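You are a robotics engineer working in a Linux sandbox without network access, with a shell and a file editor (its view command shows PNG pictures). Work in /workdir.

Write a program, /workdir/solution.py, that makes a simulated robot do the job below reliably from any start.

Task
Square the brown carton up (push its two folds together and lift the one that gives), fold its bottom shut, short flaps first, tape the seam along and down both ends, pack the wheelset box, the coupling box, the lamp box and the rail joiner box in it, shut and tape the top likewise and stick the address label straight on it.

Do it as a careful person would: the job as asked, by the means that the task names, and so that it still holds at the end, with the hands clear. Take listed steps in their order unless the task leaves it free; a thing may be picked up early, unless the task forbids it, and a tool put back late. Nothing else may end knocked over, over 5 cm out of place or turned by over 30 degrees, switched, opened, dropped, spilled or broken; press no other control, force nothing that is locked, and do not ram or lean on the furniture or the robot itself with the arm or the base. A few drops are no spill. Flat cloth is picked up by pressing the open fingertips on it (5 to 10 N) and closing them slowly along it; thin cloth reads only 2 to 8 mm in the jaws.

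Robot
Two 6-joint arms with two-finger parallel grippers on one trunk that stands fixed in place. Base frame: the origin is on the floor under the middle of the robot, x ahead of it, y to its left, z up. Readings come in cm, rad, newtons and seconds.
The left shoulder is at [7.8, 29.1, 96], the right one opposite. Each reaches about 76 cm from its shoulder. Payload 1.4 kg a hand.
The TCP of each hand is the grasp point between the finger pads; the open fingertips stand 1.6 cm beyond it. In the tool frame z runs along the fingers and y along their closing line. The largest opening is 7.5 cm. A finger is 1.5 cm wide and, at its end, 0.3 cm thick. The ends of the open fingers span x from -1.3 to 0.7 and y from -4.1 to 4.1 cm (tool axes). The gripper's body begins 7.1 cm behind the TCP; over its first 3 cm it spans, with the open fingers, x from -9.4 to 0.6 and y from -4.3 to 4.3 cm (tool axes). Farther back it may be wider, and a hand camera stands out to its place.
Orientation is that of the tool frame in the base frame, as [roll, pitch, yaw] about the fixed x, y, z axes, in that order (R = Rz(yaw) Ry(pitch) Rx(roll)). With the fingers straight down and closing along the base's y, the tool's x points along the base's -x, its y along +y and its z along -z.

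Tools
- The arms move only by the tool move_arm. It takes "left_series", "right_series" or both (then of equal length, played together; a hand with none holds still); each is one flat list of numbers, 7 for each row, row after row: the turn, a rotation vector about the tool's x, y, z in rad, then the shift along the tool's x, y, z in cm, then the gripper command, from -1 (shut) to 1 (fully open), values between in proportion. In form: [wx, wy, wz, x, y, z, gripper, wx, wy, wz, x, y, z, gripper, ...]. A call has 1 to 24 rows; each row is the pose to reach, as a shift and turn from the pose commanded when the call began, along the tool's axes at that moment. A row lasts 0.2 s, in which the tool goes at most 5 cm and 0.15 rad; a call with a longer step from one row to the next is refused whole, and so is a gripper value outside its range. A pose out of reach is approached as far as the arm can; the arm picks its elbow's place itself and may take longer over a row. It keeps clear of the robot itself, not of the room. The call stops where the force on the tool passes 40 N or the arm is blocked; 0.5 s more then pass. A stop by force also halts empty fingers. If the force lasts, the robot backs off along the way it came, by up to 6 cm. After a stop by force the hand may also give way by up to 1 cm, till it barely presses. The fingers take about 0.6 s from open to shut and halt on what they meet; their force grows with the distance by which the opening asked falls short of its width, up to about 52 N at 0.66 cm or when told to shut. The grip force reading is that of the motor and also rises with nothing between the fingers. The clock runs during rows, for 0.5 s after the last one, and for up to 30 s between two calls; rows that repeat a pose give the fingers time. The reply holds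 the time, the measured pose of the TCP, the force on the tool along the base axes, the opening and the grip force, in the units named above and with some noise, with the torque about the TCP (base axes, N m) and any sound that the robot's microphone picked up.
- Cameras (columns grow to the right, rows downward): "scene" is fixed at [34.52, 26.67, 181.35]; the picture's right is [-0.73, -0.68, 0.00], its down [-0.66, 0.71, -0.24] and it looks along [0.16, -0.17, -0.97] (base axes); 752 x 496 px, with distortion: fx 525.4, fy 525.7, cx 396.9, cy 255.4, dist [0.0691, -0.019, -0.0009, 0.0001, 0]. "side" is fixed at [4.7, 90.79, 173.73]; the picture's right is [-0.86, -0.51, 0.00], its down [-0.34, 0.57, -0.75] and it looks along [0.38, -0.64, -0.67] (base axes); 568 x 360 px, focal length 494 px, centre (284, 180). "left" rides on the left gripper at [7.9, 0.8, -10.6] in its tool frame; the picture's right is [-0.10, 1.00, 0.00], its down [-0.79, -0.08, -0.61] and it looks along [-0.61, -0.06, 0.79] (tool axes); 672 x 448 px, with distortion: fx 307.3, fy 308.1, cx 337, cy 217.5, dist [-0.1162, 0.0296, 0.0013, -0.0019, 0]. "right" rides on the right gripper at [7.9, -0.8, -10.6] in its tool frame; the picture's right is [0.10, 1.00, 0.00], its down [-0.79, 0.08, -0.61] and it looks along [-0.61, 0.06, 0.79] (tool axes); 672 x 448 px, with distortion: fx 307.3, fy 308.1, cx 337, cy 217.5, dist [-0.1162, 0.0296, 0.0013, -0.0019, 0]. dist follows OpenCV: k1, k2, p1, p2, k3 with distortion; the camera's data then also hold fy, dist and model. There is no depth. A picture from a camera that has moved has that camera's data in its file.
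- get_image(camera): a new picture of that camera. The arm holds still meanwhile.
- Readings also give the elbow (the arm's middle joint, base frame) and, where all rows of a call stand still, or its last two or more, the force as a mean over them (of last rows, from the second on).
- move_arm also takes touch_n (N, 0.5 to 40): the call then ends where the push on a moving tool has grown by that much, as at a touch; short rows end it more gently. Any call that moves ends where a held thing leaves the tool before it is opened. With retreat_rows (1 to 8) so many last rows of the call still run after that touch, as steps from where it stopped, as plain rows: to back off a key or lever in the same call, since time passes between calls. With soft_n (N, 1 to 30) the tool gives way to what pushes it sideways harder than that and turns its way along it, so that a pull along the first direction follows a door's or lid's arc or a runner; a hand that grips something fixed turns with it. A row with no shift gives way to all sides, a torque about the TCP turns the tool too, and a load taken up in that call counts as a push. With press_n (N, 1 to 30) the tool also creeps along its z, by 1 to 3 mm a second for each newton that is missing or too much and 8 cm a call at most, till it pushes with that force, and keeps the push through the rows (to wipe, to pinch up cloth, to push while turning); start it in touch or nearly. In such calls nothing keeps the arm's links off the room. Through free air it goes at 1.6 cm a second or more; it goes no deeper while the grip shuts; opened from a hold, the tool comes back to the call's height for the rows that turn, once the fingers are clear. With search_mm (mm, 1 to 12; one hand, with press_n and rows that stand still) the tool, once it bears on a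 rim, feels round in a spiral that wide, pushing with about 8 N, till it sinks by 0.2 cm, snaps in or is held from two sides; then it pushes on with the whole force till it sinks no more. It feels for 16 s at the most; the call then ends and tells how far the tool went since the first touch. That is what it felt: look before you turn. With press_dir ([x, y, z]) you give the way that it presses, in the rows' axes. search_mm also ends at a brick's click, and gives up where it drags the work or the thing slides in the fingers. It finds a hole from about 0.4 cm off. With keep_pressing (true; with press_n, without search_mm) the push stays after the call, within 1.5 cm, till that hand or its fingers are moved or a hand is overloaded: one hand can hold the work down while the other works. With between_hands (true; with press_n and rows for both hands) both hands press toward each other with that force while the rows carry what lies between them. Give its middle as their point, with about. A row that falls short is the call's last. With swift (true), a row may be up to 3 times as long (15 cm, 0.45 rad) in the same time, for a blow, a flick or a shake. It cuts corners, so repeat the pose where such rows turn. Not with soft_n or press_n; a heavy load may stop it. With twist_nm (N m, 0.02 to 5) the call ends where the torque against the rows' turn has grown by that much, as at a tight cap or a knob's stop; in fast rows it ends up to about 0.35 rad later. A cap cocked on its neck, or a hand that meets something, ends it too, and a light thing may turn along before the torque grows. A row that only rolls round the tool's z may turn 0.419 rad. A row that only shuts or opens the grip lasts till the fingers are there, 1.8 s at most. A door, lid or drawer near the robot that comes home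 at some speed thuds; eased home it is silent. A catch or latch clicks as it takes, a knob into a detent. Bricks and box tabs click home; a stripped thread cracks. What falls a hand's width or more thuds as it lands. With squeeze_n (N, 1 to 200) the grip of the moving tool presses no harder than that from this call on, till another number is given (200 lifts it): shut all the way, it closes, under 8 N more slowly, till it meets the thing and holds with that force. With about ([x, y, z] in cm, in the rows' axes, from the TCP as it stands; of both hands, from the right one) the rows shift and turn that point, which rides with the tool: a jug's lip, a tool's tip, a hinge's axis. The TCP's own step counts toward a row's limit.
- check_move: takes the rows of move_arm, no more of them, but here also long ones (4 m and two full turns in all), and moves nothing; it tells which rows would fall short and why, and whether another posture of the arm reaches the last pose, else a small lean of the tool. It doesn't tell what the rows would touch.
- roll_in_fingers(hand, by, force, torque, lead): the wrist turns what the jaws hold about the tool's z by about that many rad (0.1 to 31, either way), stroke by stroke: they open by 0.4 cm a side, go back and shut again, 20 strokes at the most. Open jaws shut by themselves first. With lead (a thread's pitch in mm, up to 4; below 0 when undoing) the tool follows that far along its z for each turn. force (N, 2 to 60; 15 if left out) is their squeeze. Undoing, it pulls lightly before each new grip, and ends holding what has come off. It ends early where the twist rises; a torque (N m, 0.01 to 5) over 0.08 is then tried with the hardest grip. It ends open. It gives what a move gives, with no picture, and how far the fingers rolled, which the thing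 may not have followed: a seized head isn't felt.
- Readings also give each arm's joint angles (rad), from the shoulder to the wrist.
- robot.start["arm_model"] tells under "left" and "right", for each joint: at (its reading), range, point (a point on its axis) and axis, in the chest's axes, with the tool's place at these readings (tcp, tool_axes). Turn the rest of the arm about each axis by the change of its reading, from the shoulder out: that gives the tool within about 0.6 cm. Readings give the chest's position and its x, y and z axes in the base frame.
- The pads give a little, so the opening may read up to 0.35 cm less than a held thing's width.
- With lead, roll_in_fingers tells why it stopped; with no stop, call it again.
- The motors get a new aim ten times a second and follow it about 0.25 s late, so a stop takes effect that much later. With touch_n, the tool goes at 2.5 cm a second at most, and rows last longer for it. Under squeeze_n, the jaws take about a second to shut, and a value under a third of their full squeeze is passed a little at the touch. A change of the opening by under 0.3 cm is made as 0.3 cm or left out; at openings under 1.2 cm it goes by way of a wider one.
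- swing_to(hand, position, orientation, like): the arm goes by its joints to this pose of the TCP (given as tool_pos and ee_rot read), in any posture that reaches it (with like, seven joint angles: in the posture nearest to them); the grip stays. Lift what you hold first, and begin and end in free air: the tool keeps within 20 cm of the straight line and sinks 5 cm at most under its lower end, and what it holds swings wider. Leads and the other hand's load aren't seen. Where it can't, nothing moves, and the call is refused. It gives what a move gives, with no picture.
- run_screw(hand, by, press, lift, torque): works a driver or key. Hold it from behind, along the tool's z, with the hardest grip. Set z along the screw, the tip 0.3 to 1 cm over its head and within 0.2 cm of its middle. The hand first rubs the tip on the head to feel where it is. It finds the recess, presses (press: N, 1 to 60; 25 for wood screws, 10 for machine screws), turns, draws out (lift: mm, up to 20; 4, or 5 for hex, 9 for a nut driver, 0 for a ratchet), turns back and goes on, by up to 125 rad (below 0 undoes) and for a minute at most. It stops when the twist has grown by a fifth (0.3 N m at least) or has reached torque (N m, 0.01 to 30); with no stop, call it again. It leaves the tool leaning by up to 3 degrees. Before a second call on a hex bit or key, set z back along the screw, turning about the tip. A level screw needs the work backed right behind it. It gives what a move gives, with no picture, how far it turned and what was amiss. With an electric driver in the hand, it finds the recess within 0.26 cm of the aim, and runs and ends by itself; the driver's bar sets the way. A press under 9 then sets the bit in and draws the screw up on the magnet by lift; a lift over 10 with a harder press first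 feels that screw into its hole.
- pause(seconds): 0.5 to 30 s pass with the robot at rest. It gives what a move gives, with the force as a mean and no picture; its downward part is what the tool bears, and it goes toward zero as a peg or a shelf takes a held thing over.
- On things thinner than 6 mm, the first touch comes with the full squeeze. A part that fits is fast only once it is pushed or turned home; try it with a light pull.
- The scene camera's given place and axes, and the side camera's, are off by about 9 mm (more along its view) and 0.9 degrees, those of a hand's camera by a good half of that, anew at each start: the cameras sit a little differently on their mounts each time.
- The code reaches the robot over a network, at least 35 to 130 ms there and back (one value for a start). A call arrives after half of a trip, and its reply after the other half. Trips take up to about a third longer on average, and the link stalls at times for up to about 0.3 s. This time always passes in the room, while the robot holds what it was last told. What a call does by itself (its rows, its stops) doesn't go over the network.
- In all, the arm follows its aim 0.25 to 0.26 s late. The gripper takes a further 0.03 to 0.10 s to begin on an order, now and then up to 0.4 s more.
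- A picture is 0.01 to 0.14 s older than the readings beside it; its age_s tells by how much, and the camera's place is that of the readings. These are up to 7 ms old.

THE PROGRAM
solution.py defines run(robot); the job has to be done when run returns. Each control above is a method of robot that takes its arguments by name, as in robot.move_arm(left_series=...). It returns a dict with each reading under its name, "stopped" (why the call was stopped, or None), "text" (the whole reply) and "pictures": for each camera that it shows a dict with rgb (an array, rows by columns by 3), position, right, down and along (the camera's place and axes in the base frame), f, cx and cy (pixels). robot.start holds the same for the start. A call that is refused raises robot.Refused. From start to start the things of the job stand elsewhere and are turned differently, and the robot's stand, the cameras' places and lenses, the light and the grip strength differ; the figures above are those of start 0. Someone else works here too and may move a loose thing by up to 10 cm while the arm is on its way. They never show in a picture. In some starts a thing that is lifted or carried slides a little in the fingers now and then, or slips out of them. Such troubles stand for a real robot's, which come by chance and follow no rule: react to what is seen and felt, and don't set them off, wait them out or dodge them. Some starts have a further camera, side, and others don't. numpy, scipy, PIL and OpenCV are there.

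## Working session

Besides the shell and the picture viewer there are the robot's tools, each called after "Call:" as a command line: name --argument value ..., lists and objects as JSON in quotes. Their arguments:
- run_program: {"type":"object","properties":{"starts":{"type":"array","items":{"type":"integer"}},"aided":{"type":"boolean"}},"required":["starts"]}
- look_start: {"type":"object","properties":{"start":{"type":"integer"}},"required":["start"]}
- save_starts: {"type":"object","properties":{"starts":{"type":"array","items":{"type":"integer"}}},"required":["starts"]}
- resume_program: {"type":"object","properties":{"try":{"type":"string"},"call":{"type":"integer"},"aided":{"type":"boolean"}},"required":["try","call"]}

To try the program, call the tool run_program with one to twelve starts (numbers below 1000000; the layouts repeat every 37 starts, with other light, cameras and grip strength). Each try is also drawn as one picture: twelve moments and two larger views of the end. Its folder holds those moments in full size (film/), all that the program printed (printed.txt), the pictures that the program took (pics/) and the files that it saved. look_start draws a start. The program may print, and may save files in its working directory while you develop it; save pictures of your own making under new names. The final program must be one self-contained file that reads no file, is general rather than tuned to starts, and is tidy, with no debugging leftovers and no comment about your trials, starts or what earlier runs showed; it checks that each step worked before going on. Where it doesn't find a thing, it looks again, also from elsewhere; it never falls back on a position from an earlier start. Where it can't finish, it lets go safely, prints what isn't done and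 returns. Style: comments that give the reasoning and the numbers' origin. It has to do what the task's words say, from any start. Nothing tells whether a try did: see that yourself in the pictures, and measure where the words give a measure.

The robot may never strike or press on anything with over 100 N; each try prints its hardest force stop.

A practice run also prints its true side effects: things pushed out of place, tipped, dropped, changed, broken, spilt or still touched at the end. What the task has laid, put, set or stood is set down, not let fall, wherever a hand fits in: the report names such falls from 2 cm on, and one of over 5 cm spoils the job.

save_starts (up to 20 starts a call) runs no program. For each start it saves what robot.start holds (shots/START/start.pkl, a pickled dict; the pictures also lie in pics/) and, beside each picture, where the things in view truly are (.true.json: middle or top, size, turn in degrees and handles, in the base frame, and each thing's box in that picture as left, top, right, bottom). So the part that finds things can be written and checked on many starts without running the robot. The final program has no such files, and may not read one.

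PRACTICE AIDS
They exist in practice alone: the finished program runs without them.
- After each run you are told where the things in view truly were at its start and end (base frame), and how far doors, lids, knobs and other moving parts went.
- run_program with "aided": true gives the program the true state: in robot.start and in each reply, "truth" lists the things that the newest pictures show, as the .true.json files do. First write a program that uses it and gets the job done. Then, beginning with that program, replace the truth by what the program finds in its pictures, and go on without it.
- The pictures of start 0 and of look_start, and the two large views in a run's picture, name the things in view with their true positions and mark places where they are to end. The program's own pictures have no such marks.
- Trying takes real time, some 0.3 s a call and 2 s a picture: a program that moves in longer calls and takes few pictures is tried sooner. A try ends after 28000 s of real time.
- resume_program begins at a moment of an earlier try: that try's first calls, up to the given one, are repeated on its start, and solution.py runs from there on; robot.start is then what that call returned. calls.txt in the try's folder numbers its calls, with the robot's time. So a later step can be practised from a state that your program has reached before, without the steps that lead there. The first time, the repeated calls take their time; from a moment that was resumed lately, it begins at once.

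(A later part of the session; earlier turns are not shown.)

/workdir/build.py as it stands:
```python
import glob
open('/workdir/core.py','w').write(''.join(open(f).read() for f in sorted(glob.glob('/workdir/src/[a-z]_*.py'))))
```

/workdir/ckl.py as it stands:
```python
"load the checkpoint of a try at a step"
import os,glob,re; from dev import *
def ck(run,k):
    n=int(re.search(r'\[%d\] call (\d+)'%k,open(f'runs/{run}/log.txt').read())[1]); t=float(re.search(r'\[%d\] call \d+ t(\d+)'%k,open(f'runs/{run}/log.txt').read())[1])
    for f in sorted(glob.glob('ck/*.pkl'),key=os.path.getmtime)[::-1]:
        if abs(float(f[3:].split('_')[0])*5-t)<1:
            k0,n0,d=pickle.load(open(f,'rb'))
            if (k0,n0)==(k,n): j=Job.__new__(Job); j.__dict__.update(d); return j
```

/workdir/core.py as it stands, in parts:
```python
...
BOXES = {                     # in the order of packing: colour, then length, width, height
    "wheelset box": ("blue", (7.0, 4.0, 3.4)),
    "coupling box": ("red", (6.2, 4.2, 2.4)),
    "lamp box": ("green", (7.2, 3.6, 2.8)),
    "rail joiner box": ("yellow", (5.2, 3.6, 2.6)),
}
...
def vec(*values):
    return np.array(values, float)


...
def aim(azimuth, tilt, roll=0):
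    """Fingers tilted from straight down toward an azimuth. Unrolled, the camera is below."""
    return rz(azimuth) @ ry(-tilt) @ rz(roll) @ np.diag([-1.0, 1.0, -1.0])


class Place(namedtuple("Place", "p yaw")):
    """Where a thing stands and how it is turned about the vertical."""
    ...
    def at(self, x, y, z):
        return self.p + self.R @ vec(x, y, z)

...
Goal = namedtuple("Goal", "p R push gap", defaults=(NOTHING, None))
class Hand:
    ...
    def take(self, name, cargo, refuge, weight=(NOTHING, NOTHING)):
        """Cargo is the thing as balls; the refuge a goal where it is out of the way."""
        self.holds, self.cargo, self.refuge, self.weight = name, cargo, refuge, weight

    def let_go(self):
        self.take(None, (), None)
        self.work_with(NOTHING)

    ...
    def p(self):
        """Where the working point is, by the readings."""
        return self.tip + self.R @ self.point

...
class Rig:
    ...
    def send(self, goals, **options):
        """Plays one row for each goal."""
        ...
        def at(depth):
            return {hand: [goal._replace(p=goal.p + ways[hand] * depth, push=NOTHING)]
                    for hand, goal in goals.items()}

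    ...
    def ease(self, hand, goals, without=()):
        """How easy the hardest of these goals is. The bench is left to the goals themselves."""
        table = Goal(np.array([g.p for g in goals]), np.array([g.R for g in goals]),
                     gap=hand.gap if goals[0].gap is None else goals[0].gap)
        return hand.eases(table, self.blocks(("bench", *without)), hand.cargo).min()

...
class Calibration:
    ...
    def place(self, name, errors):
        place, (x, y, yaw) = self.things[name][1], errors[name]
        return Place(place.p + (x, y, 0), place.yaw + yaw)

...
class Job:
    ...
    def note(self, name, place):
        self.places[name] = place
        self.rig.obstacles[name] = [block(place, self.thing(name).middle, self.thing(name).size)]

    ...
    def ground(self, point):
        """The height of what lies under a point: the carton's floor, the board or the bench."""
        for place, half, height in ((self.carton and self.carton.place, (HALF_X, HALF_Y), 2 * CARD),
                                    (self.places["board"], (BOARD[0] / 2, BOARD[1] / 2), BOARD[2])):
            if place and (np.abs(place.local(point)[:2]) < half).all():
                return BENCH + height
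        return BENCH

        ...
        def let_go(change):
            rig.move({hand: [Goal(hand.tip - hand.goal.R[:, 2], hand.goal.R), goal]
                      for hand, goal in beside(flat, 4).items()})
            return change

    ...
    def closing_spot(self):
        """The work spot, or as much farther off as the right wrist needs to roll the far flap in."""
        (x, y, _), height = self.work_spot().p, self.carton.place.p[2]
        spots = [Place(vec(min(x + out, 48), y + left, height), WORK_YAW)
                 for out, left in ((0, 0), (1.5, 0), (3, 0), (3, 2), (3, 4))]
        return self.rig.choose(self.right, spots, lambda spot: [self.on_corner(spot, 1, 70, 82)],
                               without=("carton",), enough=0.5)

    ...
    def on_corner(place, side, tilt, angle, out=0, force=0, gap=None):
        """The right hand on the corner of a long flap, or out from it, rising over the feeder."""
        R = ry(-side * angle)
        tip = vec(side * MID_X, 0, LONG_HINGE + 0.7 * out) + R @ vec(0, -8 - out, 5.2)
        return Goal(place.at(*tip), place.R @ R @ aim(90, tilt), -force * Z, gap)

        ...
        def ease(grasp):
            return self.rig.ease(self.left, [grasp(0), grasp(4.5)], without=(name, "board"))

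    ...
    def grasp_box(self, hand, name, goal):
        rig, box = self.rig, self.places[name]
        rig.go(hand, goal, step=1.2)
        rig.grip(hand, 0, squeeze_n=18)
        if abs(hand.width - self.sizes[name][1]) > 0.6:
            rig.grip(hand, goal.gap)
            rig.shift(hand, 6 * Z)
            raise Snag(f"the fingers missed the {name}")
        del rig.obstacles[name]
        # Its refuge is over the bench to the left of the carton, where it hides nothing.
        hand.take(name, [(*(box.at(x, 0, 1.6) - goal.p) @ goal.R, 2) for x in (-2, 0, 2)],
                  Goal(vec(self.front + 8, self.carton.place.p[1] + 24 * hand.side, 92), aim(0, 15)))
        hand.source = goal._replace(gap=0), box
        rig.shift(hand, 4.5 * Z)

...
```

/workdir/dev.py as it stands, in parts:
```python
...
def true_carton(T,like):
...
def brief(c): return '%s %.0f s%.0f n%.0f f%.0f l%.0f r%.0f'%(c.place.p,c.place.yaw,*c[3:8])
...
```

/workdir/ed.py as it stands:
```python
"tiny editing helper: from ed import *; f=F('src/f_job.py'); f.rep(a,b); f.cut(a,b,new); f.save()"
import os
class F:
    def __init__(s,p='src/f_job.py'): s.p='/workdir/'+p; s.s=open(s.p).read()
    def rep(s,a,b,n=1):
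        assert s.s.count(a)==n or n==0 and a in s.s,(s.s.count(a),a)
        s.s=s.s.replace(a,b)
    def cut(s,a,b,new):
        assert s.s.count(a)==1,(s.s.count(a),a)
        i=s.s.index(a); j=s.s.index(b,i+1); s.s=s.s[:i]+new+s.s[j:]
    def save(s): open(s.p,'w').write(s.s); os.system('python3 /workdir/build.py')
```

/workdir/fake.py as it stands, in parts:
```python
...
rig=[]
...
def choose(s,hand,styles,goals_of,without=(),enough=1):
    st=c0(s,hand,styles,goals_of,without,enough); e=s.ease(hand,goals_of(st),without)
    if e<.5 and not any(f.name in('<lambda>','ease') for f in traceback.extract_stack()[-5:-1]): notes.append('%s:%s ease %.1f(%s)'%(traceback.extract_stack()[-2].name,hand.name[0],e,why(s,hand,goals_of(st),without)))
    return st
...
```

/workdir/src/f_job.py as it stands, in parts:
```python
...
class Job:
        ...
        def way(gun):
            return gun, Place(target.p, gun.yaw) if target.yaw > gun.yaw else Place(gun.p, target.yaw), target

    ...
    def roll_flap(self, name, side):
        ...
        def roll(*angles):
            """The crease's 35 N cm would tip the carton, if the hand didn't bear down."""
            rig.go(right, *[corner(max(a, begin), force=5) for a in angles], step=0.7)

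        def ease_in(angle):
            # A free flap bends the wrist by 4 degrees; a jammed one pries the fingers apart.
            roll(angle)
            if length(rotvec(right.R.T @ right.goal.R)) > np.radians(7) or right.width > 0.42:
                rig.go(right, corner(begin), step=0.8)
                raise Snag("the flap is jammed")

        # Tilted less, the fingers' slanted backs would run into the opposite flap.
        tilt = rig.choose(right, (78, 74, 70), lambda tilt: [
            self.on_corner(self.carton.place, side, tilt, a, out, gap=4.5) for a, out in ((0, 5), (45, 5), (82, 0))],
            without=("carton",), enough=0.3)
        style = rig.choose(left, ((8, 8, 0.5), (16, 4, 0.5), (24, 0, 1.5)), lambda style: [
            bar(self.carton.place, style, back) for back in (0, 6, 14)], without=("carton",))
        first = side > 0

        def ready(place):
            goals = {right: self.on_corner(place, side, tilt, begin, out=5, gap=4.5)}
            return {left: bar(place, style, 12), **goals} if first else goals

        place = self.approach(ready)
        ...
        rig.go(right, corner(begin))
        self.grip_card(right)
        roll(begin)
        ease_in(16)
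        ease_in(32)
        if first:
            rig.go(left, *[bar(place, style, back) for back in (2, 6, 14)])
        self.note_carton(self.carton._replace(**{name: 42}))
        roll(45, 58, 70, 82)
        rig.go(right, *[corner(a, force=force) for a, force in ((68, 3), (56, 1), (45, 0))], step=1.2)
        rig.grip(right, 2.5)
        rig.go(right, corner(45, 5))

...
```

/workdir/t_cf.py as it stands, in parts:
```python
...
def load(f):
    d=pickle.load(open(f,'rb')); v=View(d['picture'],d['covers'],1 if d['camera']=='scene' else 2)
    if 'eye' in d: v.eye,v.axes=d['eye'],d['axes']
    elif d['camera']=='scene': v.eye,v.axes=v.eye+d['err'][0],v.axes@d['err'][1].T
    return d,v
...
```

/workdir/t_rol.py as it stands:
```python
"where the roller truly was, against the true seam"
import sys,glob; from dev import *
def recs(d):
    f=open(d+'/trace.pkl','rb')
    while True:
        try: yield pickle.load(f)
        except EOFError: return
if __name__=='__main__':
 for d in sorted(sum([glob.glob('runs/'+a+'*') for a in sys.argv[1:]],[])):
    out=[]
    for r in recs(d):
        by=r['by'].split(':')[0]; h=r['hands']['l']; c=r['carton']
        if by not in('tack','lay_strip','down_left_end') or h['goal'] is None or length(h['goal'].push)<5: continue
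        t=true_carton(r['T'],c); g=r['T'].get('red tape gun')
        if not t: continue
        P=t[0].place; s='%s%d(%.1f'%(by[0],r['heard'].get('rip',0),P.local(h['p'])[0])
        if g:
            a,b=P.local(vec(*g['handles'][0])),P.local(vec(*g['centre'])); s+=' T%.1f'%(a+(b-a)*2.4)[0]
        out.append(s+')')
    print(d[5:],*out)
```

```bash
cd /workdir && cat > t_rf3.py <<'E'
from ckl import *; import fake
for run in ('094_start9',):
  for k in (13,):
    j=ck(run,k); rig=j.rig; right=j.right
    P=j.closing_spot()
    for Q in (P,P._replace(yaw=-16),P._replace(p=P.p+(0,2,0))):
     for s in (1,-1):
      for tilt in (78,70,62):
        print(s,tilt,' '.join('%s:%.2f(%s)'%(st,rig.ease(right,[j.on_corner(Q,s,tilt,*st,gap=g)],('carton',)),fake.why(rig,right,[j.on_corner(Q,s,tilt,*st,gap=g)],('carton',))[2:]) for st,g in (((0,5),4.5),((0,),4.5),((20,),0),((45,),0),((65,),0),((82,),0),((45,5),2.5))))
E
python3 t_rf3.py; sed -n 120,200p dev.py; cat solution_dev.py
```

```text
1 78 (0, 5):0.84(label#-32) (0,):0.98(label#-31) (20,):0.93(label#-31) (45,):1.00(label#-31) (65,):1.00(label#-29) (82,):0.85(J4) (45, 5):0.40(label#-30)
1 70 (0, 5):1.00(label#-32) (0,):0.76(label#-31) (20,):1.00(label#-29) (45,):0.92(label#-29) (65,):0.82(label#-29) (82,):0.76(label#-29) (45, 5):1.00(label#-30)
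1 62 (0, 5):1.00(label#-32) (0,):1.00(label#-31) (20,):1.00(label#-29) (45,):1.00(label#-29) (65,):1.00(label#-29) (82,):1.00(label#-29) (45, 5):1.00(label#-30)
-1 78 (0, 5):1.00(J3) (0,):1.00(J4) (20,):1.00(J4) (45,):1.00(label#-3) (65,):1.00(label#-3) (82,):-0.74(label#-3) (45, 5):1.00(J4)
-1 70 (0, 5):1.00(J3) (0,):1.00(J3) (20,):1.00(label#-35) (45,):1.00(label#-3) (65,):1.00(label#-3) (82,):-0.16(label#-3) (45, 5):1.00(J5)
-1 62 (0, 5):1.00(J3) (0,):1.00(label#-31) (20,):1.00(label#-31) (45,):1.00(J5) (65,):1.00(label#-3) (82,):-0.12(label#-4) (45, 5):1.00(J5)
1 78 (0, 5):1.00(label#-32) (0,):1.00(label#-31) (20,):1.00(label#-31) (45,):1.00(label#-31) (65,):1.00(label#-29) (82,):0.96(J4) (45, 5):0.65(label#-29)
1 70 (0, 5):1.00(label#-32) (0,):1.00(label#-31) (20,):1.00(label#-29) (45,):1.00(label#-29) (65,):1.00(label#-29) (82,):1.00(label#-29) (45, 5):1.00(label#-30)
1 62 (0, 5):1.00(label#-32) (0,):1.00(label#-31) (20,):1.00(label#-29) (45,):1.00(label#-29) (65,):0.81(label#-29) (82,):0.79(label#-29) (45, 5):1.00(label#-30)
-1 78 (0, 5):1.00(J3) (0,):1.00(J4) (20,):1.00(J4) (45,):1.00(label#-3) (65,):1.00(label#-3) (82,):-0.59(label#-3) (45, 5):1.00(label#-53)
-1 70 (0, 5):1.00(label#-32) (0,):1.00(label#-31) (20,):1.00(label#-35) (45,):1.00(J5) (65,):1.00(label#-3) (82,):-0.53(label#-4) (45, 5):1.00(J5)
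-1 62 (0, 5):1.00(label#-32) (0,):1.00(label#-31) (20,):1.00(label#-31) (45,):1.00(label#-35) (65,):1.00(J5) (82,):0.10(label#-4) (45, 5):1.00(J5)
1 78 (0, 5):1.00(label#-31) (0,):1.00(label#-31) (20,):1.00(label#-31) (45,):1.00(label#-31) (65,):1.00(label#-29) (82,):1.00(J4) (45, 5):0.65(label#-29)
1 70 (0, 5):1.00(label#-32) (0,):1.00(label#-31) (20,):1.00(label#-31) (45,):1.00(label#-29) (65,):1.00(label#-29) (82,):1.00(J4) (45, 5):1.00(label#-30)
1 62 (0, 5):1.00(label#-32) (0,):1.00(label#-31) (20,):1.00(label#-29) (45,):1.00(label#-29) (65,):1.00(label#-29) (82,):1.00(J4) (45, 5):1.00(label#-30)
-1 78 (0, 5):1.00(J3) (0,):1.00(J4) (20,):1.00(J4) (45,):1.00(J4) (65,):1.00(label#-3) (82,):0.17(label#-12) (45, 5):1.00(J4)
-1 70 (0, 5):1.00(J3) (0,):1.00(J3) (20,):1.00(J4) (45,):1.00(label#-3) (65,):1.00(label#-9) (82,):0.10(label#-4) (45, 5):1.00(J5)
-1 62 (0, 5):1.00(J3) (0,):1.00(D) (20,):1.00(D) (45,):1.00(J5) (65,):1.00(label#-9) (82,):-0.09(label#-4) (45, 5):1.00(J5)
    finally: sys.stdout=log.out
def go_(robot,cls=Dev,until=None,first=None):
    tap=Tap(robot); job=cls(tap); k0=0; t0=time.time()
    if robot.start['t']>0:
        f=min(os.listdir('/workdir/ck'),key=lambda f:length(vec(*map(float,f[:-4].split('_')))-key(robot.start))-1e-10*(os.path.getmtime('/workdir/ck/'+f)-1.79e9))
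        k0,tap.n,d=pickle.load(open('/workdir/ck/'+f,'rb')); d['robot']=d['rig'].robot=tap; job.__dict__.update(d)
    job.rig.job=job; JOB[:]=[job]
    for h in job.rig.hands:
        if not hasattr(h,'holds'): h.take(None,(),None)
    for k,(name,step) in enumerate(job.steps()):
        if k<k0: continue
        if k==until: break
        if k>k0:
            job.rig.pause(.5); job.rig.robot=job.rig.job=None; d={a:b for a,b in job.__dict__.items() if a!='robot'}
            pickle.dump((k,tap.n,d),open('/workdir/ck/'+'_'.join('%.2f'%x for x in key(tap.last))+'.pkl','wb')); job.rig.robot=tap; job.rig.job=job
        print(f'[{k}] call {tap.n} t{tap.t:.0f} {name}'); job.stage=name
        try: job.attempt(step) if hasattr(job,'attempt') else step()
        except Exception as e:
            print('FAILED at call',tap.n,repr(e),[f'{f.name}:{f.lineno}' for f in traceback.extract_tb(e.__traceback__)[1:]])
            if hasattr(job,'give_up'): job.give_up()
            traceback.print_exc(file=sys.stdout); job.look(); job.look('left'); job.look('right')
            t=job.carton and true_carton(tap.T,job.carton)
            if t: print('true',brief(t[0]),t[1])
            break
    print('end call',tap.n,'t',tap.t,'real %.0f s'%(time.time()-t0))
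def att(g): return '%s ypr %s'%(g.at(GUN_MIDDLE),Rotation.from_matrix(g.R).as_euler('ZYX',degrees=True).round().astype(int))
def _gun_note(f):
    def g(views,*a,**k):
        r=f(views,*a,**k)
        fr=[x for x in traceback.extract_stack() if x.name in('fetch_gun','carry_gun')]
        if fr and traceback.extract_stack()[-2].name!='find_gun' and r[0] is not None:
            from t_rect import true_gun
            T=JOB[0].robot.fresh.get('red tape gun') or JOB[0].robot.T.get('red tape gun'); t=Pose(*true_gun(T))
            print('## %s %d: ev %.0f'%(f.__name__,JOB[0].robot.n,r[1]),att(r[0]),'| true',att(t),'off %.1f cm %.0f deg'%(length(t.at(GUN_MIDDLE)-r[0].at(GUN_MIDDLE)),np.degrees(length(rotvec(t.R.T@r[0].R)))))
        return r
    return g
JOB=[]
core.find_gun=_gun_note(core.find_gun)
import sys; sys.path.insert(0,'/workdir')
import dev
def run(robot): dev.go(robot)
```

```bash
cd /workdir && cat > t_lim.py <<'E'
import sys,glob,time; from t_cf import *
fs=[f for r in sys.argv[1:] for f in sorted(glob.glob(f'runs/{r}/look_*.pkl'))]
for f in fs:
    d=pickle.load(open(f,'rb'))
    if d['by']!='see_carton' or not any(k in d['stage'] for k in('fold',)): continue
    c=d['carton']; t=true_carton(d['truth'],c)
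    if not t: continue
    d,v=load(f); t=t[0]
    unk=('shear','near','far','left','right')
    g,s=c.fit(v,unk)
    e=[getattr(g,k)-getattr(t,k) for k in unk]
    print(f[5:],d['stage'][9:],'true',brief(t),'| err',(g.place.p-t.place.p)[:2],' '.join('%+.0f'%x for x in e),'%.2f'%s,'BAD' if np.nanmax(np.abs(e[:3]))>12 else '',flush=True)
E
(python3 t_lim.py 096_start5 096_start1 > /tmp/a.txt &  python3 t_lim.py 096_start32 096_start33 > /tmp/b.txt; wait); cat /tmp/a.txt /tmp/b.txt
```

```text
096_start5/look_106.pkl short flaps of the bottom true [44.2 13.7 91.9] -7 s0 n0 fnan l48 rnan | err [0.3 0.2] +2 -0 +nan +1 +nan 0.81 
096_start5/look_115.pkl short flaps of the bottom true [44.4 13.9 91.9] -6 s-1 n0 fnan l48 rnan | err [0.3 0.2] +1 -2 +nan +1 +nan 0.76 
096_start5/look_125.pkl short flaps of the bottom true [44.4 14.1 91.9] -5 s-2 n0 fnan l78 rnan | err [0.3 0.2] -0 -2 +nan +2 +nan 0.81 
096_start5/look_141.pkl long flaps of the bottom true [44.8 14.  91.9] -21 s1 n0 fnan l78 rnan | err [0.4 0.1] +2 -2 +nan +2 +nan 0.79 
096_start5/look_159.pkl long flaps of the bottom true [44.6 13.5 91.9] -21 s-1 n0 fnan l85 rnan | err [0.4 0.1] +2 -2 +nan -1 +nan 0.75 
096_start5/look_172.pkl long flaps of the bottom true [45.4 13.3 91.9] -22 s-0 n40 fnan l86 rnan | err [0.2 0. ] +0 +0 +nan -7 +nan 0.73 
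096_start5/look_472.pkl short flaps of the top true [44.6 14.1 84.7] -22 s0 n1 fnan l0 rnan | err [0.2 0.1] -0 -1 +nan +0 +nan 0.81 
096_start5/look_481.pkl short flaps of the top true [44.6 14.1 84.7] -22 s0 n1 fnan l47 rnan | err [0.3 0.1] -0 -1 +nan +2 +nan 0.85 
096_start5/look_490.pkl short flaps of the top true [44.8 14.4 84.7] -22 s0 n1 fnan l47 rnan | err [0.3 0.1] -0 -1 +nan +2 +nan 0.79 
096_start5/look_500.pkl short flaps of the top true [44.8 14.4 84.7] -22 s0 n1 fnan l75 rnan | err [ 0.2 -0.1] -0 -1 +nan -2 +nan 0.82 
096_start5/look_519.pkl long flaps of the top true [45.1 14.4 84.7] -22 s0 n-20 fnan l86 rnan | err [ 0.5 -0. ] -0 -5 +nan -2 +nan 0.66 
096_start5/look_529.pkl long flaps of the top true [45.1 14.4 84.7] -22 s0 n-20 fnan l86 rnan | err [ 0.5 -0. ] +2 -5 +nan -2 +nan 0.67 
096_start5/look_539.pkl long flaps of the top true [45.1 14.4 84.7] -22 s0 n-20 fnan l86 rnan | err [ 0.4 -0.1] +2 +32 +nan -4 +nan 0.70 BAD
096_start5/look_549.pkl long flaps of the top true [45.1 14.4 84.7] -22 s0 n-20 fnan l86 rnan | err [ 0.4 -0.1] +2 +32 +nan -4 +nan 0.70 BAD
096_start5/look_559.pkl long flaps of the top true [45.1 14.4 84.7] -22 s0 n-20 fnan l86 rnan | err [ 0.3 -0.1] +2 +32 +nan -4 +nan 0.70 BAD
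096_start5/look_569.pkl long flaps of the top true [45.1 14.4 84.7] -22 s0 n-20 fnan l86 rnan | err [ 0.3 -0.1] +2 +32 +nan -4 +nan 0.70 BAD
096_start5/look_579.pkl long flaps of the top true [45.1 14.4 84.7] -22 s0 n-20 fnan l86 rnan | err [ 0.3 -0.1] +2 +32 +nan -4 +nan 0.71 BAD
096_start1/look_106.pkl short flaps of the bottom true [44.2 13.9 91.9] -7 s-1 n0 fnan l46 rnan | err [0.1 0.4] -1 -0 +nan +0 +nan 0.80 
096_start1/look_115.pkl short flaps of the bottom true [44.3 14.4 91.9] -6 s-2 n0 fnan l46 rnan | err [0.1 0.4] +0 -0 +nan +0 +nan 0.82 
096_start1/look_125.pkl short flaps of the bottom true [44.3 14.5 91.9] -6 s-3 n-0 fnan l77 rnan | err [0.1 0.4] +1 +0 +nan +6 +nan 0.84 
096_start1/look_141.pkl long flaps of the bottom true [44.9 14.  91.9] -21 s-3 n-0 fnan l77 rnan | err [0.1 0.3] +1 +0 +nan +3 +nan 0.87 
096_start1/look_159.pkl long flaps of the bottom true [44.7 13.8 91.9] -21 s-2 n-0 fnan l83 rnan | err [0.1 0.4] +0 +0 +nan +7 +nan 0.88 
096_start1/look_172.pkl long flaps of the bottom true [45.1 13.9 91.9] -21 s-1 n40 fnan l86 rnan | err [0.2 0.3] -1 +2 +nan -3 +nan 0.74 
096_start1/look_444.pkl short flaps of the top true [44.7 14.  84.7] -21 s0 n1 fnan l0 rnan | err [0.1 0.2] -0 -1 +nan -2 +nan 0.85 
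096_start1/look_453.pkl short flaps of the top true [44.7 14.  84.7] -21 s0 n1 fnan l46 rnan | err [0.  0.2] -0 -1 +nan -2 +nan 0.87 
096_start1/look_462.pkl short flaps of the top true [44.9 14.3 84.7] -22 s0 n1 fnan l46 rnan | err [0.1 0.3] -0 -1 +nan +1 +nan 0.90 
096_start1/look_472.pkl short flaps of the top true [44.9 14.3 84.7] -22 s0 n1 fnan l74 rnan | err [0.1 0.3] -0 -1 +nan -2 +nan 0.87 
096_start1/look_491.pkl long flaps of the top true [45.2 14.2 84.7] -23 s0 n-15 fnan l85 rnan | err [0.  0.4] -0 -0 +nan +5 +nan 0.82 
096_start1/look_504.pkl long flaps of the top true [45.6 13.9 84.7] -24 s0 n39 fnan l86 rnan | err [0.  0.3] -0 +8 +nan -3 +nan 0.76 
096_start32/look_106.pkl short flaps of the bottom true [44.4 13.5 91.9] -7 s1 n0 fnan l48 rnan | err [0.2 0.1] -1 -0 +nan +1 +nan 0.89 
096_start32/look_115.pkl short flaps of the bottom true [44.6 13.7 91.9] -6 s0 n0 fnan l48 rnan | err [0.2 0.1] -0 -0 +nan +1 +nan 0.86 
096_start32/look_125.pkl short flaps of the bottom true [44.6 13.8 91.9] -6 s-2 n0 fnan l77 rnan | err [0.1 0. ] +2 -0 +nan +2 +nan 0.86 
096_start32/look_141.pkl long flaps of the bottom true [44.9 13.9 91.9] -21 s2 n0 fnan l77 rnan | err [0.2 0.2] -0 -0 +nan +4 +nan 0.85 
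096_start32/look_159.pkl long flaps of the bottom true [44.7 13.6 91.9] -21 s-1 n0 fnan l85 rnan | err [0.2 0.1] +1 -0 +nan -2 +nan 0.87 
096_start32/look_172.pkl long flaps of the bottom true [45.5 13.4 91.9] -21 s-0 n39 fnan l86 rnan | err [ 0.1 -0.1] +2 +3 +nan +1 +nan 0.80 
096_start32/look_496.pkl short flaps of the top true [44.6 14.1 84.7] -21 s0 n1 fnan l-0 rnan | err [0.2 0.1] -0 -1 +nan +0 +nan 0.84 
096_start32/look_505.pkl short flaps of the top true [44.6 14.2 84.7] -21 s0 n1 fnan l47 rnan | err [0.2 0.2] -0 -1 +nan +2 +nan 0.88 
096_start32/look_514.pkl short flaps of the top true [44.6 14.4 84.7] -21 s0 n1 fnan l47 rnan | err [0.2 0.1] -0 -1 +nan +2 +nan 0.87 
096_start32/look_524.pkl short flaps of the top true [44.6 14.4 84.7] -21 s0 n1 fnan l75 rnan | err [0.2 0. ] -0 -1 +nan -2 +nan 0.87 
096_start32/look_543.pkl long flaps of the top true [46.  13.4 84.7] -30 s0 n-1 fnan l84 rnan | err [-0.   0.2] -0 +1 +nan -1 +nan 0.84 
096_start32/look_549.pkl long flaps of the top true [46.  13.4 84.7] -30 s0 n-1 fnan l84 rnan | err [0.  0.2] -0 +1 +nan -1 +nan 0.85 
096_start32/look_563.pkl long flaps of the top true [45.3 13.9 84.7] -23 s0 n-1 fnan l84 rnan | err [0.1 0.2] -0 +1 +nan -1 +nan 0.86 
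096_start32/look_581.pkl long flaps of the top true [45.6 13.8 84.7] -23 s0 n-27 fnan l85 rnan | err [0.5 0.1] -0 -3 +nan +2 +nan 0.83 
096_start32/look_591.pkl long flaps of the top true [46.2 14.7 84.7] -27 s0 n-27 fnan l85 rnan | err [0.5 0. ] -0 -3 +nan +2 +nan 0.83 
096_start32/look_601.pkl long flaps of the top true [46.6 15.1 84.7] -29 s0 n-26 fnan l85 rnan | err [0.3 0.1] -0 -2 +nan +2 +nan 0.83 
096_start32/look_615.pkl long flaps of the top true [44.6 14.2 84.7] -22 s0 n-26 fnan l85 rnan | err [0.4 0.2] -0 -2 +nan -1 +nan 0.84 
096_start32/look_625.pkl long flaps of the top true [44.6 14.3 84.7] -23 s0 n-27 fnan l85 rnan | err [0.4 0.1] -0 -1 +nan -1 +nan 0.84 
096_start32/look_635.pkl long flaps of the top true [44.9 14.8 84.7] -25 s0 n-26 fnan l85 rnan | err [0.4 0.1] -0 -2 +nan -1 +nan 0.84 
096_start32/look_645.pkl long flaps of the top true [45.3 15.3 84.7] -27 s0 n-26 fnan l85 rnan | err [0.4 0.1] -0 -2 +nan -1 +nan 0.83 
096_start33/look_107.pkl short flaps of the bottom true [44.5 14.1 91.9] -6 s-0 n0 fnan l47 rnan | err [-0.   0.3] +0 -0 +nan +2 +nan 0.83 
096_start33/look_116.pkl short flaps of the bottom true [44.5 14.5 91.9] -6 s-1 n0 fnan l47 rnan | err [-0.   0.3] +1 -0 +nan +2 +nan 0.83 
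096_start33/look_126.pkl short flaps of the bottom true [44.6 14.5 91.9] -7 s-2 n0 fnan l78 rnan | err [-0.   0.2] +2 -0 +nan +0 +nan 0.83 
096_start33/look_141.pkl long flaps of the bottom true [45.2 14.  91.9] -21 s-3 n0 fnan l78 rnan | err [0.  0.1] +1 -0 +nan +2 +nan 0.83 
096_start33/look_159.pkl long flaps of the bottom true [44.8 14.1 91.9] -21 s-3 n0 fnan l83 rnan | err [0.1 0.3] +1 -2 +nan +3 +nan 0.74 
096_start33/look_172.pkl long flaps of the bottom true [45.  14.4 91.9] -20 s-1 n40 fnan l86 rnan | err [0.2 0.1] +1 -0 +nan +6 +nan 0.79 
096_start33/look_466.pkl short flaps of the top true [44.9 14.2 84.7] -22 s0 n1 fnan l0 rnan | err [0.4 0. ] -0 -3 +nan -2 +nan 0.84 
096_start33/look_475.pkl short flaps of the top true [44.9 14.2 84.7] -23 s0 n1 fnan l46 rnan | err [0.4 0.2] -0 -3 +nan +2 +nan 0.85 
096_start33/look_484.pkl short flaps of the top true [45.  14.6 84.7] -23 s0 n1 fnan l46 rnan | err [0.4 0.1] -0 -3 +nan +0 +nan 0.88 
096_start33/look_494.pkl short flaps of the top true [45.  14.6 84.7] -23 s0 n1 fnan l74 rnan | err [0.3 0.1] -0 -3 +nan -1 +nan 0.84 
096_start33/look_513.pkl long flaps of the top true [45.1 14.6 84.7] -23 s0 n-24 fnan l86 rnan | err [0.5 0.1] -0 -8 +nan -1 +nan 0.73 
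096_start33/look_526.pkl long flaps of the top true [46.2 15.5 84.7] -24 s0 n40 fnan l86 rnan | err [0.4 0.1] -0 -0 +nan +1 +nan 0.80 
```

```bash
cd /workdir && grep -n "" runs/096_start3/log.txt | sed -n '/pack the coupling/,$p' | head -60; sed -n 375,395p runs/096_start3/calls.txt | cut -c1-220; python3 - <<'E'
from t_rol import *
for r in recs('runs/096_start3'):
    if 378<r['n']<395: print(r['n'],r['by'],r['heard'],r['hands']['r']['p'],r['hands']['r']['w'],r['T'].get('coupling box',{}).get('centre'))
E
```

```text
42:[9] call 366 t809 pack the coupling box
43:    coupling box [ 70.6 -16.9] -19 err [-0.   0.3]
44:## drew 377 coupling box [ 72.7 -11.2] -14 -> [ 70.6 -16.9] -19 ease 0.2
45:   !! 384 ['heard: thud', 'stopped in row 9 (right hand): the held thing left the tool; the commanded pose is now the measured one']
46:Once more, since a move was stopped: stopped in row 9 (right hand): the held thing left the tool;.
47:   snag at call 384
48:Once more, since there is no way for the left hand to [ 29.  55. 100.] and the right hand to [44.  6. 92.].
49:   snag at call 387
50:    393 true [46.1 29.7 84.7] -14 s0 n1 f1 l-0 r0 tilt 0 | err [0.  0.2] 1 s-0 n+1 f-1 l+0 r+0
51:Once more, since the coupling box is not to be found.
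52:   snag at call 400
53:    406 true [46.1 29.7 84.7] -14 s0 n1 f1 l-0 r0 tilt 0 | err [0.1 0.2] -1 s-0 n+1 f-1 l+0 r+0
54:Once more, since the coupling box is not to be found.
55:   snag at call 413
56:    419 true [46.1 29.7 84.7] -14 s0 n1 f1 l-0 r0 tilt 0 | err [0.1 0.2] -1 s-0 n+1 f-1 l+0 r+0
57:Once more, since the coupling box is not to be found.
58:   snag at call 426
59:    432 true [46.1 29.7 84.7] -14 s0 n1 f1 l-0 r0 tilt 0 | err [0.1 0.2] -1 s-0 n+1 f-1 l+0 r+0
60:Once more, since the coupling box is not to be found.
61:   snag at call 439
62:    445 true [46.1 29.7 84.7] -14 s0 n1 f1 l-0 r0 tilt 0 | err [0.1 0.2] -1 s-0 n+1 f-1 l+0 r+0
63:FAILED at call 452 Snag('the coupling box is not to be found') ['attempt:1394']
64:   snag at call 452
65:Traceback (most recent call last):
66:  File "/workdir/core.py", line 1391, in attempt
67:    return step()
68:  File "/workdir/core.py", line 2400, in pack
69:    self.find_box(name)
70:    ~~~~~~~~~~~~~^^^^^^
71:  File "/workdir/dev.py", line 69, in find_box
72:    n=s.robot.n; super().find_box(name); t=s.robot.T.get(name)
73:                 ~~~~~~~~~~~~~~~~^^^^^^
74:  File "/workdir/core.py", line 2422, in find_box
75:    self.search(name)
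76:    ~~~~~~~~~~~^^^^^^
77:  File "/workdir/core.py", line 1517, in search
78:    raise Snag(f"the {name} is not to be found")
79:core.Snag: the coupling box is not to be found
80:
81:The above exception was the direct cause of the following exception:
82:
83:Traceback (most recent call last):
84:  File "/workdir/dev.py", line 136, in go_
85:    try: job.attempt(step) if hasattr(job,'attempt') else step()
86:         ~~~~~~~~~~~^^^^^^
87:  File "/workdir/core.py", line 1394, in attempt
88:    raise Snag(str(snag)) from snag
89:core.Snag: the coupling box is not to be found
90:true [46.1 29.7 84.7] -14 s0 n1 f1 l-0 r0 0.0
91:end call 460 t 982.0 real 1290 s
375 823.4 s move_arm
376 827.2 s move_arm
377 827.2 s get_image
378 832.7 s move_arm
379 832.8 s get_image
380 834.5 s move_arm
381 838.0 s move_arm
382 839.4 s move_arm
383 846.1 s move_arm
384 849.2 s move_arm
385 850.4 s move_arm
386 852.2 s move_arm
387 853.9 s move_arm
388 855.1 s move_arm
389 856.9 s move_arm
390 858.6 s move_arm
391 859.9 s move_arm
392 864.0 s move_arm
393 864.1 s get_image
394 868.7 s get_image
395 872.8 s move_arm
380 grasp_box:2451 {} [ 70.6 -16.9  82.8] 7.49 [70.6, -17.2, 82.6]
381 grasp_box:2452 {} [ 70.6 -16.9  82.5] 4.24 [71.3, -17.1, 82.6]
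382 grasp_box:2462 {} [ 70.5 -17.1  86.8] 4.21 [71.2, -17.2, 86.7]
384 try_travel:557 {'thud': 1} [41.   7.4 84.6] 1.87 [45.6, 10.6, 81.2]
385 clear_hands:1407 {} [41.   7.4 84.6] 0.0 [45.6, 10.6, 81.2]
386 clear_hands:1416 {} [41.   7.4 84.6] 0.0 [45.6, 10.6, 81.2]
387 clear_hands:1416 {} [38.3  6.2 89.3] 0.0 [45.6, 10.6, 81.2]
388 clear_hands:1407 {} [38.3  6.3 89.2] 0.0 [45.6, 10.6, 81.2]
389 clear_hands:1416 {} [38.3  6.3 89.2] 0.0 [45.6, 10.6, 81.2]
390 clear_hands:1416 {} [35.6  5.  93.8] 0.0 [45.6, 10.6, 81.2]
391 try_travel:557 {} [35.6  5.1 93.8] 0.0 [45.6, 10.6, 81.2]
392 try_travel:557 {} [ 28.9 -55.1 100. ] 0.0 [45.6, 10.6, 81.2]
```

```bash
cd /workdir && cat > t_x.py <<'E'
from ckl import *; import fake
for run in ('096_start3','096_start0','096_start21','096_start36','096_start5','094_start9'):
    j=ck(run,9); rig=j.rig
    for hand in rig.hands:
        out=[]
        for az in (0,20,40):
            g=Goal(vec(j.front + 8, j.carton.place.p[1] + 24 * hand.side, 92), aim(-az*hand.side, 15),gap=4)
            out.append('%.2f %s'%(rig.ease(hand,[g]),fake.why(rig,hand,[g],())))
        print(run,hand.name,g.p,out)
E
python3 t_x.py
```

```text
096_start3 left [44.  53.9 92. ] ['1.00 0:D', '1.00 0:D', '1.00 0:J4']
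096_start3 right [44.   5.9 92. ] ['-2.02 0:D', '-1.77 0:D', '-1.67 0:D']
096_start0 left [48.9 49.3 92. ] ['1.00 0:D', '1.00 0:D', '1.00 0:D']
096_start0 right [48.9  1.3 92. ] ['-2.24 0:D', '-2.05 0:D', '-2.00 0:D']
096_start21 left [49.  54.2 92. ] ['0.32 0:D', '0.02 0:D', '-0.37 0:D']
096_start21 right [49.   6.2 92. ] ['-4.05 0:D', '-3.82 0:D', '-3.75 0:D']
096_start36 left [43.2 49.1 92. ] ['1.00 0:J4', '1.00 0:J4', '1.00 0:J4']
096_start36 right [43.2  1.1 92. ] ['1.00 0:D', '1.00 0:D', '1.00 0:D']
096_start5 left [38.3 49.2 92. ] ['1.00 0:J4', '1.00 0:J4', '1.00 0:J4']
096_start5 right [38.3  1.2 92. ] ['1.00 0:D', '1.00 0:D', '1.00 0:D']
094_start9 left [43.4 48.9 92. ] ['1.00 0:J4', '1.00 0:J4', '1.00 0:J4']
094_start9 right [43.4  0.9 92. ] ['0.58 0:D', '0.80 0:D', '0.88 0:D']
```

```bash
cd /workdir && cat > e1.py <<'E'
from ed import *
f=F('src/f_job.py')
f.rep('''        # Its refuge is over the bench to the left of the carton, where it hides nothing.
        hand.take(name, [(*(box.at(x, 0, 1.6) - goal.p) @ goal.R, 2) for x in (-2, 0, 2)],
                  Goal(vec(self.front + 8, self.carton.place.p[1] + 24 * hand.side, 92), aim(0, 15)))
''','''        # A refuge is over the bench, and where the arm doesn't hide the carton.
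        refuge = (Goal(vec(self.front + 7, self.carton.place.p[1] + 24, 92), aim(0, 25)) if hand is self.left
                  else Goal(goal.p + 4.5 * Z, goal.R))
        hand.take(name, [(*(box.at(x, 0, 1.6) - goal.p) @ goal.R, 2) for x in (-2, 0, 2)], refuge)
''')
f.rep('''        for hand in rig.hands:
            if hand.holds not in (None, "label") and hand.width < 1:
                self.note(hand.holds, self.places[hand.holds])
                self.lost.add(hand.holds)
                hand.let_go()
            on_card = not hand.holds and hand.gap == 0 and hand.width > 0.12
            eased[hand] = [Goal(hand.p, hand.R, gap=hand.width + 1.5 if on_card else hand.gap)] * 3
        rig.send(eased)
''','''        for hand in rig.hands:
            on_card = not hand.holds and hand.gap == 0 and hand.width > 0.12
            eased[hand] = [Goal(hand.p, hand.R, gap=hand.width + 1.5 if on_card else hand.gap)] * 3
        rig.send(eased)
        for hand in rig.hands:
            name = hand.holds
            if name not in (None, "label") and hand.width < 1:
                # A box that has slipped out is looked for under the hand.
                below = vec(*hand.p[:2], self.ground(hand.p))
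                self.note(name, self.places[name]._replace(p=below) if name in BOXES else self.places[name])
                self.lost.add(name)
                hand.let_go()
''')
f.save()
E
python3 e1.py && python3 build.py && grep -n "def let_go" -A3 core.py | head; grep -n "lost" src/f_job.py
```

```text
346:    def let_go(self):
347-        self.take(None, (), None)
348-        self.work_with(NOTHING)
349-
--
1938:        def let_go(change):
1939-            rig.move({hand: [Goal(hand.tip - hand.goal.R[:, 2], hand.goal.R), goal]
1940-                      for hand, goal in beside(flat, 4).items()})
1941-            return change
70:        self.lost = set()      # things whose places are in doubt
116:                self.lost.add(name)
137:        if "gun" in self.lost:
332:        if "gun" in self.lost:
334:        self.lost.add("gun")
349:        self.lost.discard("gun")
1123:        if name in self.lost:
1125:        self.lost.add(name)
```

```bash
cd /workdir && cmp solution.py solution_dev.py && rm -rf runs/08[0-7]* ; (python3 fake.py 3 9 36 > /tmp/a.txt & python3 fake.py 21 5 0 > /tmp/b.txt; wait); cat /tmp/a.txt /tmp/b.txt
```

```text
3 calls 420 rows 4681 83s [3](-0.01, 'r', 'D', 'try_travel') [3]body(0.4, 'r', 'try_travel') carry:l ease 0.4(1:gun#-44) carry:l ease 0.4(3:gun#-44) carry:r ease -0.2(3:label#-41) carry:l ease 0.4(1:gun#-44) carry:r ease -0.3(3:label#-41) roll_flap:r ease 0.4(1:label#-30) roll_flap:r ease -0.5(2:label#-3) carry:l ease 0.4(1:gun#-44)
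9 calls 397 rows 4399 56s draw_box:r ease 0.4(2:label#-71) carry:l ease 0.4(1:gun#-44) carry:r ease 0.3(3:label#-42) roll_flap:r ease -0.3(2:label#-3) carry:l ease 0.4(1:gun#-38) carry:r ease 0.2(1:label#-41)
36 calls 382 rows 4128 42s easiest:l ease 0.2(1:gun#-66) easiest:l ease 0.2(1:gun#-66) carry:l ease 0.4(0:gun#-50) roll_flap:r ease 0.4(2:J4)
21 calls 389 rows 4271 47s easiest:l ease 0.5(1:gun#-86) easiest:l ease 0.5(1:gun#-86) [3](-0.02, 'r', 'D', 'try_travel') [3]body(-0.2, 'r', 'try_travel') carry:l ease -0.0(3:gun#-78) hand_over:l ease 0.3(0:carton#-37) hand_over:l ease 0.1(0:carton#-37) carry:l ease -0.0(1:gun#-78)
5 calls 382 rows 4127 36s carry:l ease 0.4(1:gun#-50) roll_flap:r ease 0.4(2:J4)
0 calls 382 rows 4149 42s hand_over:l ease 0.4(1:carton#-37) hand_over:l ease 0.2(1:carton#-37) carry:l ease 0.4(0:gun#-50)
```

```bash
cd /workdir && cat > t_rf3.py <<'E'
from ckl import *; import fake
for run,k in (('094_start9',13),('096_start3',9)):
    j=ck(run,k); rig=j.rig; right=j.right
    P=j.closing_spot(); print(P,j.places['label'])
    for dx,dy,yaw in ((0,0,-22),(0,0,-28),(0,0,-34),(-2,0,-22),(-2,0,-28),(2.5,0,-22),(0,2,-22),(0,2,-28),(2.5,2,-22),(2.5,4,-22),(0,4,-22)):
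        Q=Place(P.p+(dx,dy,0),yaw)
        print(dx,dy,yaw,' | '.join(' '.join('%d:%.2f'%(tilt,rig.ease(right,[j.on_corner(Q,s,tilt,a,o,gap=4.5) for a,o in ((0,5),(45,5),(top,0))],('carton',))) for tilt in (78,70,62,54)) for s,top in ((1,82),(-1,82),(-1,76))))
E
python3 t_rf3.py
```

```text
Place(p=array([45.4, 19.5, 84.8]), yaw=-22) Place(p=array([ 47.9, -15.5,  88.9]), yaw=np.float64(167.05367058607942))
0 0 -22 78:0.40 70:0.76 62:1.00 54:1.00 | 78:-0.74 70:-0.16 62:-0.12 54:0.59 | 78:0.03 70:0.67 62:1.00 54:1.00
0 0 -28 78:0.80 70:1.00 62:1.00 54:1.00 | 78:-0.07 70:-0.30 62:0.10 54:0.26 | 78:0.64 70:0.58 62:1.00 54:1.00
0 0 -34 78:0.96 70:1.00 62:1.00 54:1.00 | 78:1.00 70:0.31 62:0.19 54:0.36 | 78:1.00 70:1.00 62:1.00 54:1.00
-2 0 -22 78:0.32 70:0.93 62:1.00 54:1.00 | 78:-0.50 70:-0.37 62:0.10 54:0.49 | 78:0.28 70:0.50 62:1.00 54:1.00
-2 0 -28 78:0.60 70:1.00 62:1.00 54:1.00 | 78:0.82 70:-0.09 62:0.10 54:0.39 | 78:1.00 70:0.80 62:1.00 54:1.00
2.5 0 -22 78:0.65 70:1.00 62:1.00 54:1.00 | 78:-0.47 70:-0.60 62:-0.10 54:0.78 | 78:0.23 70:0.76 62:1.00 54:1.00
0 2 -22 78:0.65 70:1.00 62:1.00 54:1.00 | 78:0.17 70:0.10 62:-0.09 54:0.84 | 78:0.88 70:1.00 62:1.00 54:1.00
0 2 -28 78:1.00 70:1.00 62:1.00 54:1.00 | 78:0.90 70:0.61 62:0.41 54:0.39 | 78:1.00 70:1.00 62:1.00 54:1.00
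2.5 2 -22 78:0.65 70:1.00 62:1.00 54:1.00 | 78:-0.16 70:-0.60 62:0.02 54:1.00 | 78:0.64 70:0.76 62:1.00 54:1.00
2.5 4 -22 78:1.00 70:1.00 62:1.00 54:1.00 | 78:0.02 70:-0.25 62:0.59 54:1.00 | 78:0.86 70:0.99 62:1.00 54:1.00
0 4 -22 78:0.87 70:1.00 62:1.00 54:1.00 | 78:1.00 70:0.30 62:0.35 54:1.00 | 78:1.00 70:1.00 62:1.00 54:1.00
Place(p=array([46. , 25.1, 84.8]), yaw=-22) Place(p=array([50.1, -9.9, 88.9]), yaw=np.float64(164.7398272142868))
0 0 -22 78:0.29 70:0.76 62:1.00 54:1.00 | 78:-0.63 70:-0.47 62:0.05 54:0.37 | 78:0.18 70:0.42 62:1.00 54:1.00
0 0 -28 78:0.93 70:1.00 62:1.00 54:1.00 | 78:0.69 70:-0.23 62:-0.01 54:0.35 | 78:1.00 70:0.69 62:0.96 54:1.00
0 0 -34 78:1.00 70:1.00 62:1.00 54:1.00 | 78:1.00 70:0.97 62:0.20 54:0.32 | 78:1.00 70:1.00 62:1.00 54:1.00
-2 0 -22 78:0.45 70:1.00 62:1.00 54:1.00 | 78:0.22 70:-0.48 62:0.05 54:0.50 | 78:0.90 70:0.48 62:0.99 54:1.00
-2 0 -28 78:1.00 70:1.00 62:1.00 54:1.00 | 78:1.00 70:0.52 62:-0.02 54:0.32 | 78:1.00 70:1.00 62:1.00 54:1.00
2.5 0 -22 78:0.38 70:0.71 62:0.98 54:1.00 | 78:-0.79 70:-0.37 62:-0.19 54:0.45 | 78:-0.01 70:0.66 62:1.00 54:1.00
0 2 -22 78:1.00 70:1.00 62:1.00 54:1.00 | 78:0.03 70:0.26 62:0.13 54:0.45 | 78:0.92 70:0.97 62:1.00 54:1.00
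0 2 -28 78:1.00 70:1.00 62:1.00 54:1.00 | 78:1.00 70:0.21 62:0.60 54:0.50 | 78:1.00 70:1.00 62:1.00 54:1.00
2.5 2 -22 78:0.65 70:1.00 62:1.00 54:1.00 | 78:0.14 70:-0.27 62:-0.20 54:0.69 | 78:0.74 70:0.98 62:1.00 54:0.90
2.5 4 -22 78:0.80 70:1.00 62:1.00 54:0.47 | 78:0.76 70:-0.09 62:0.16 54:0.23 | 78:1.00 70:1.00 62:1.00 54:0.24
0 4 -22 78:1.00 70:1.00 62:1.00 54:1.00 | 78:1.00 70:0.94 62:0.39 54:0.95 | 78:1.00 70:1.00 62:1.00 54:1.00
```

```bash
cd /workdir && cat > e1.py <<'E'
from ed import *
f=F('src/f_job.py')
f.rep('''        tilt = rig.choose(right, (78, 74, 70), lambda tilt: [
            self.on_corner(self.carton.place, side, tilt, a, out, gap=4.5) for a, out in ((0, 5), (45, 5), (82, 0))],
            without=("carton",), enough=0.3)
''','''        deepest, tilt = rig.choose(right, product((82, 77), (78, 74, 70)), lambda way: [
            self.on_corner(self.carton.place, side, way[1], a, out, gap=4.5) for a, out in ((0, 5), (45, 5), (way[0], 0))],
            without=("carton",), enough=0.15)
''')
f.rep('roll(45, 58, 70, 82)','roll(45, 58, 70, deepest)')
f.save()
E
python3 e1.py && python3 build.py && python3 fake.py 3
```

```text
3 calls 420 rows 4679 83s [3](-0.01, 'r', 'D', 'try_travel') [3]body(0.4, 'r', 'try_travel') carry:l ease 0.4(1:gun#-44) carry:l ease 0.4(3:gun#-44) carry:r ease -0.2(3:label#-41) carry:l ease 0.4(1:gun#-44) carry:r ease -0.3(3:label#-41) roll_flap:r ease 0.4(1:label#-30) roll_flap:r ease 0.3(2:label#-3) carry:l ease 0.4(1:gun#-44)
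```

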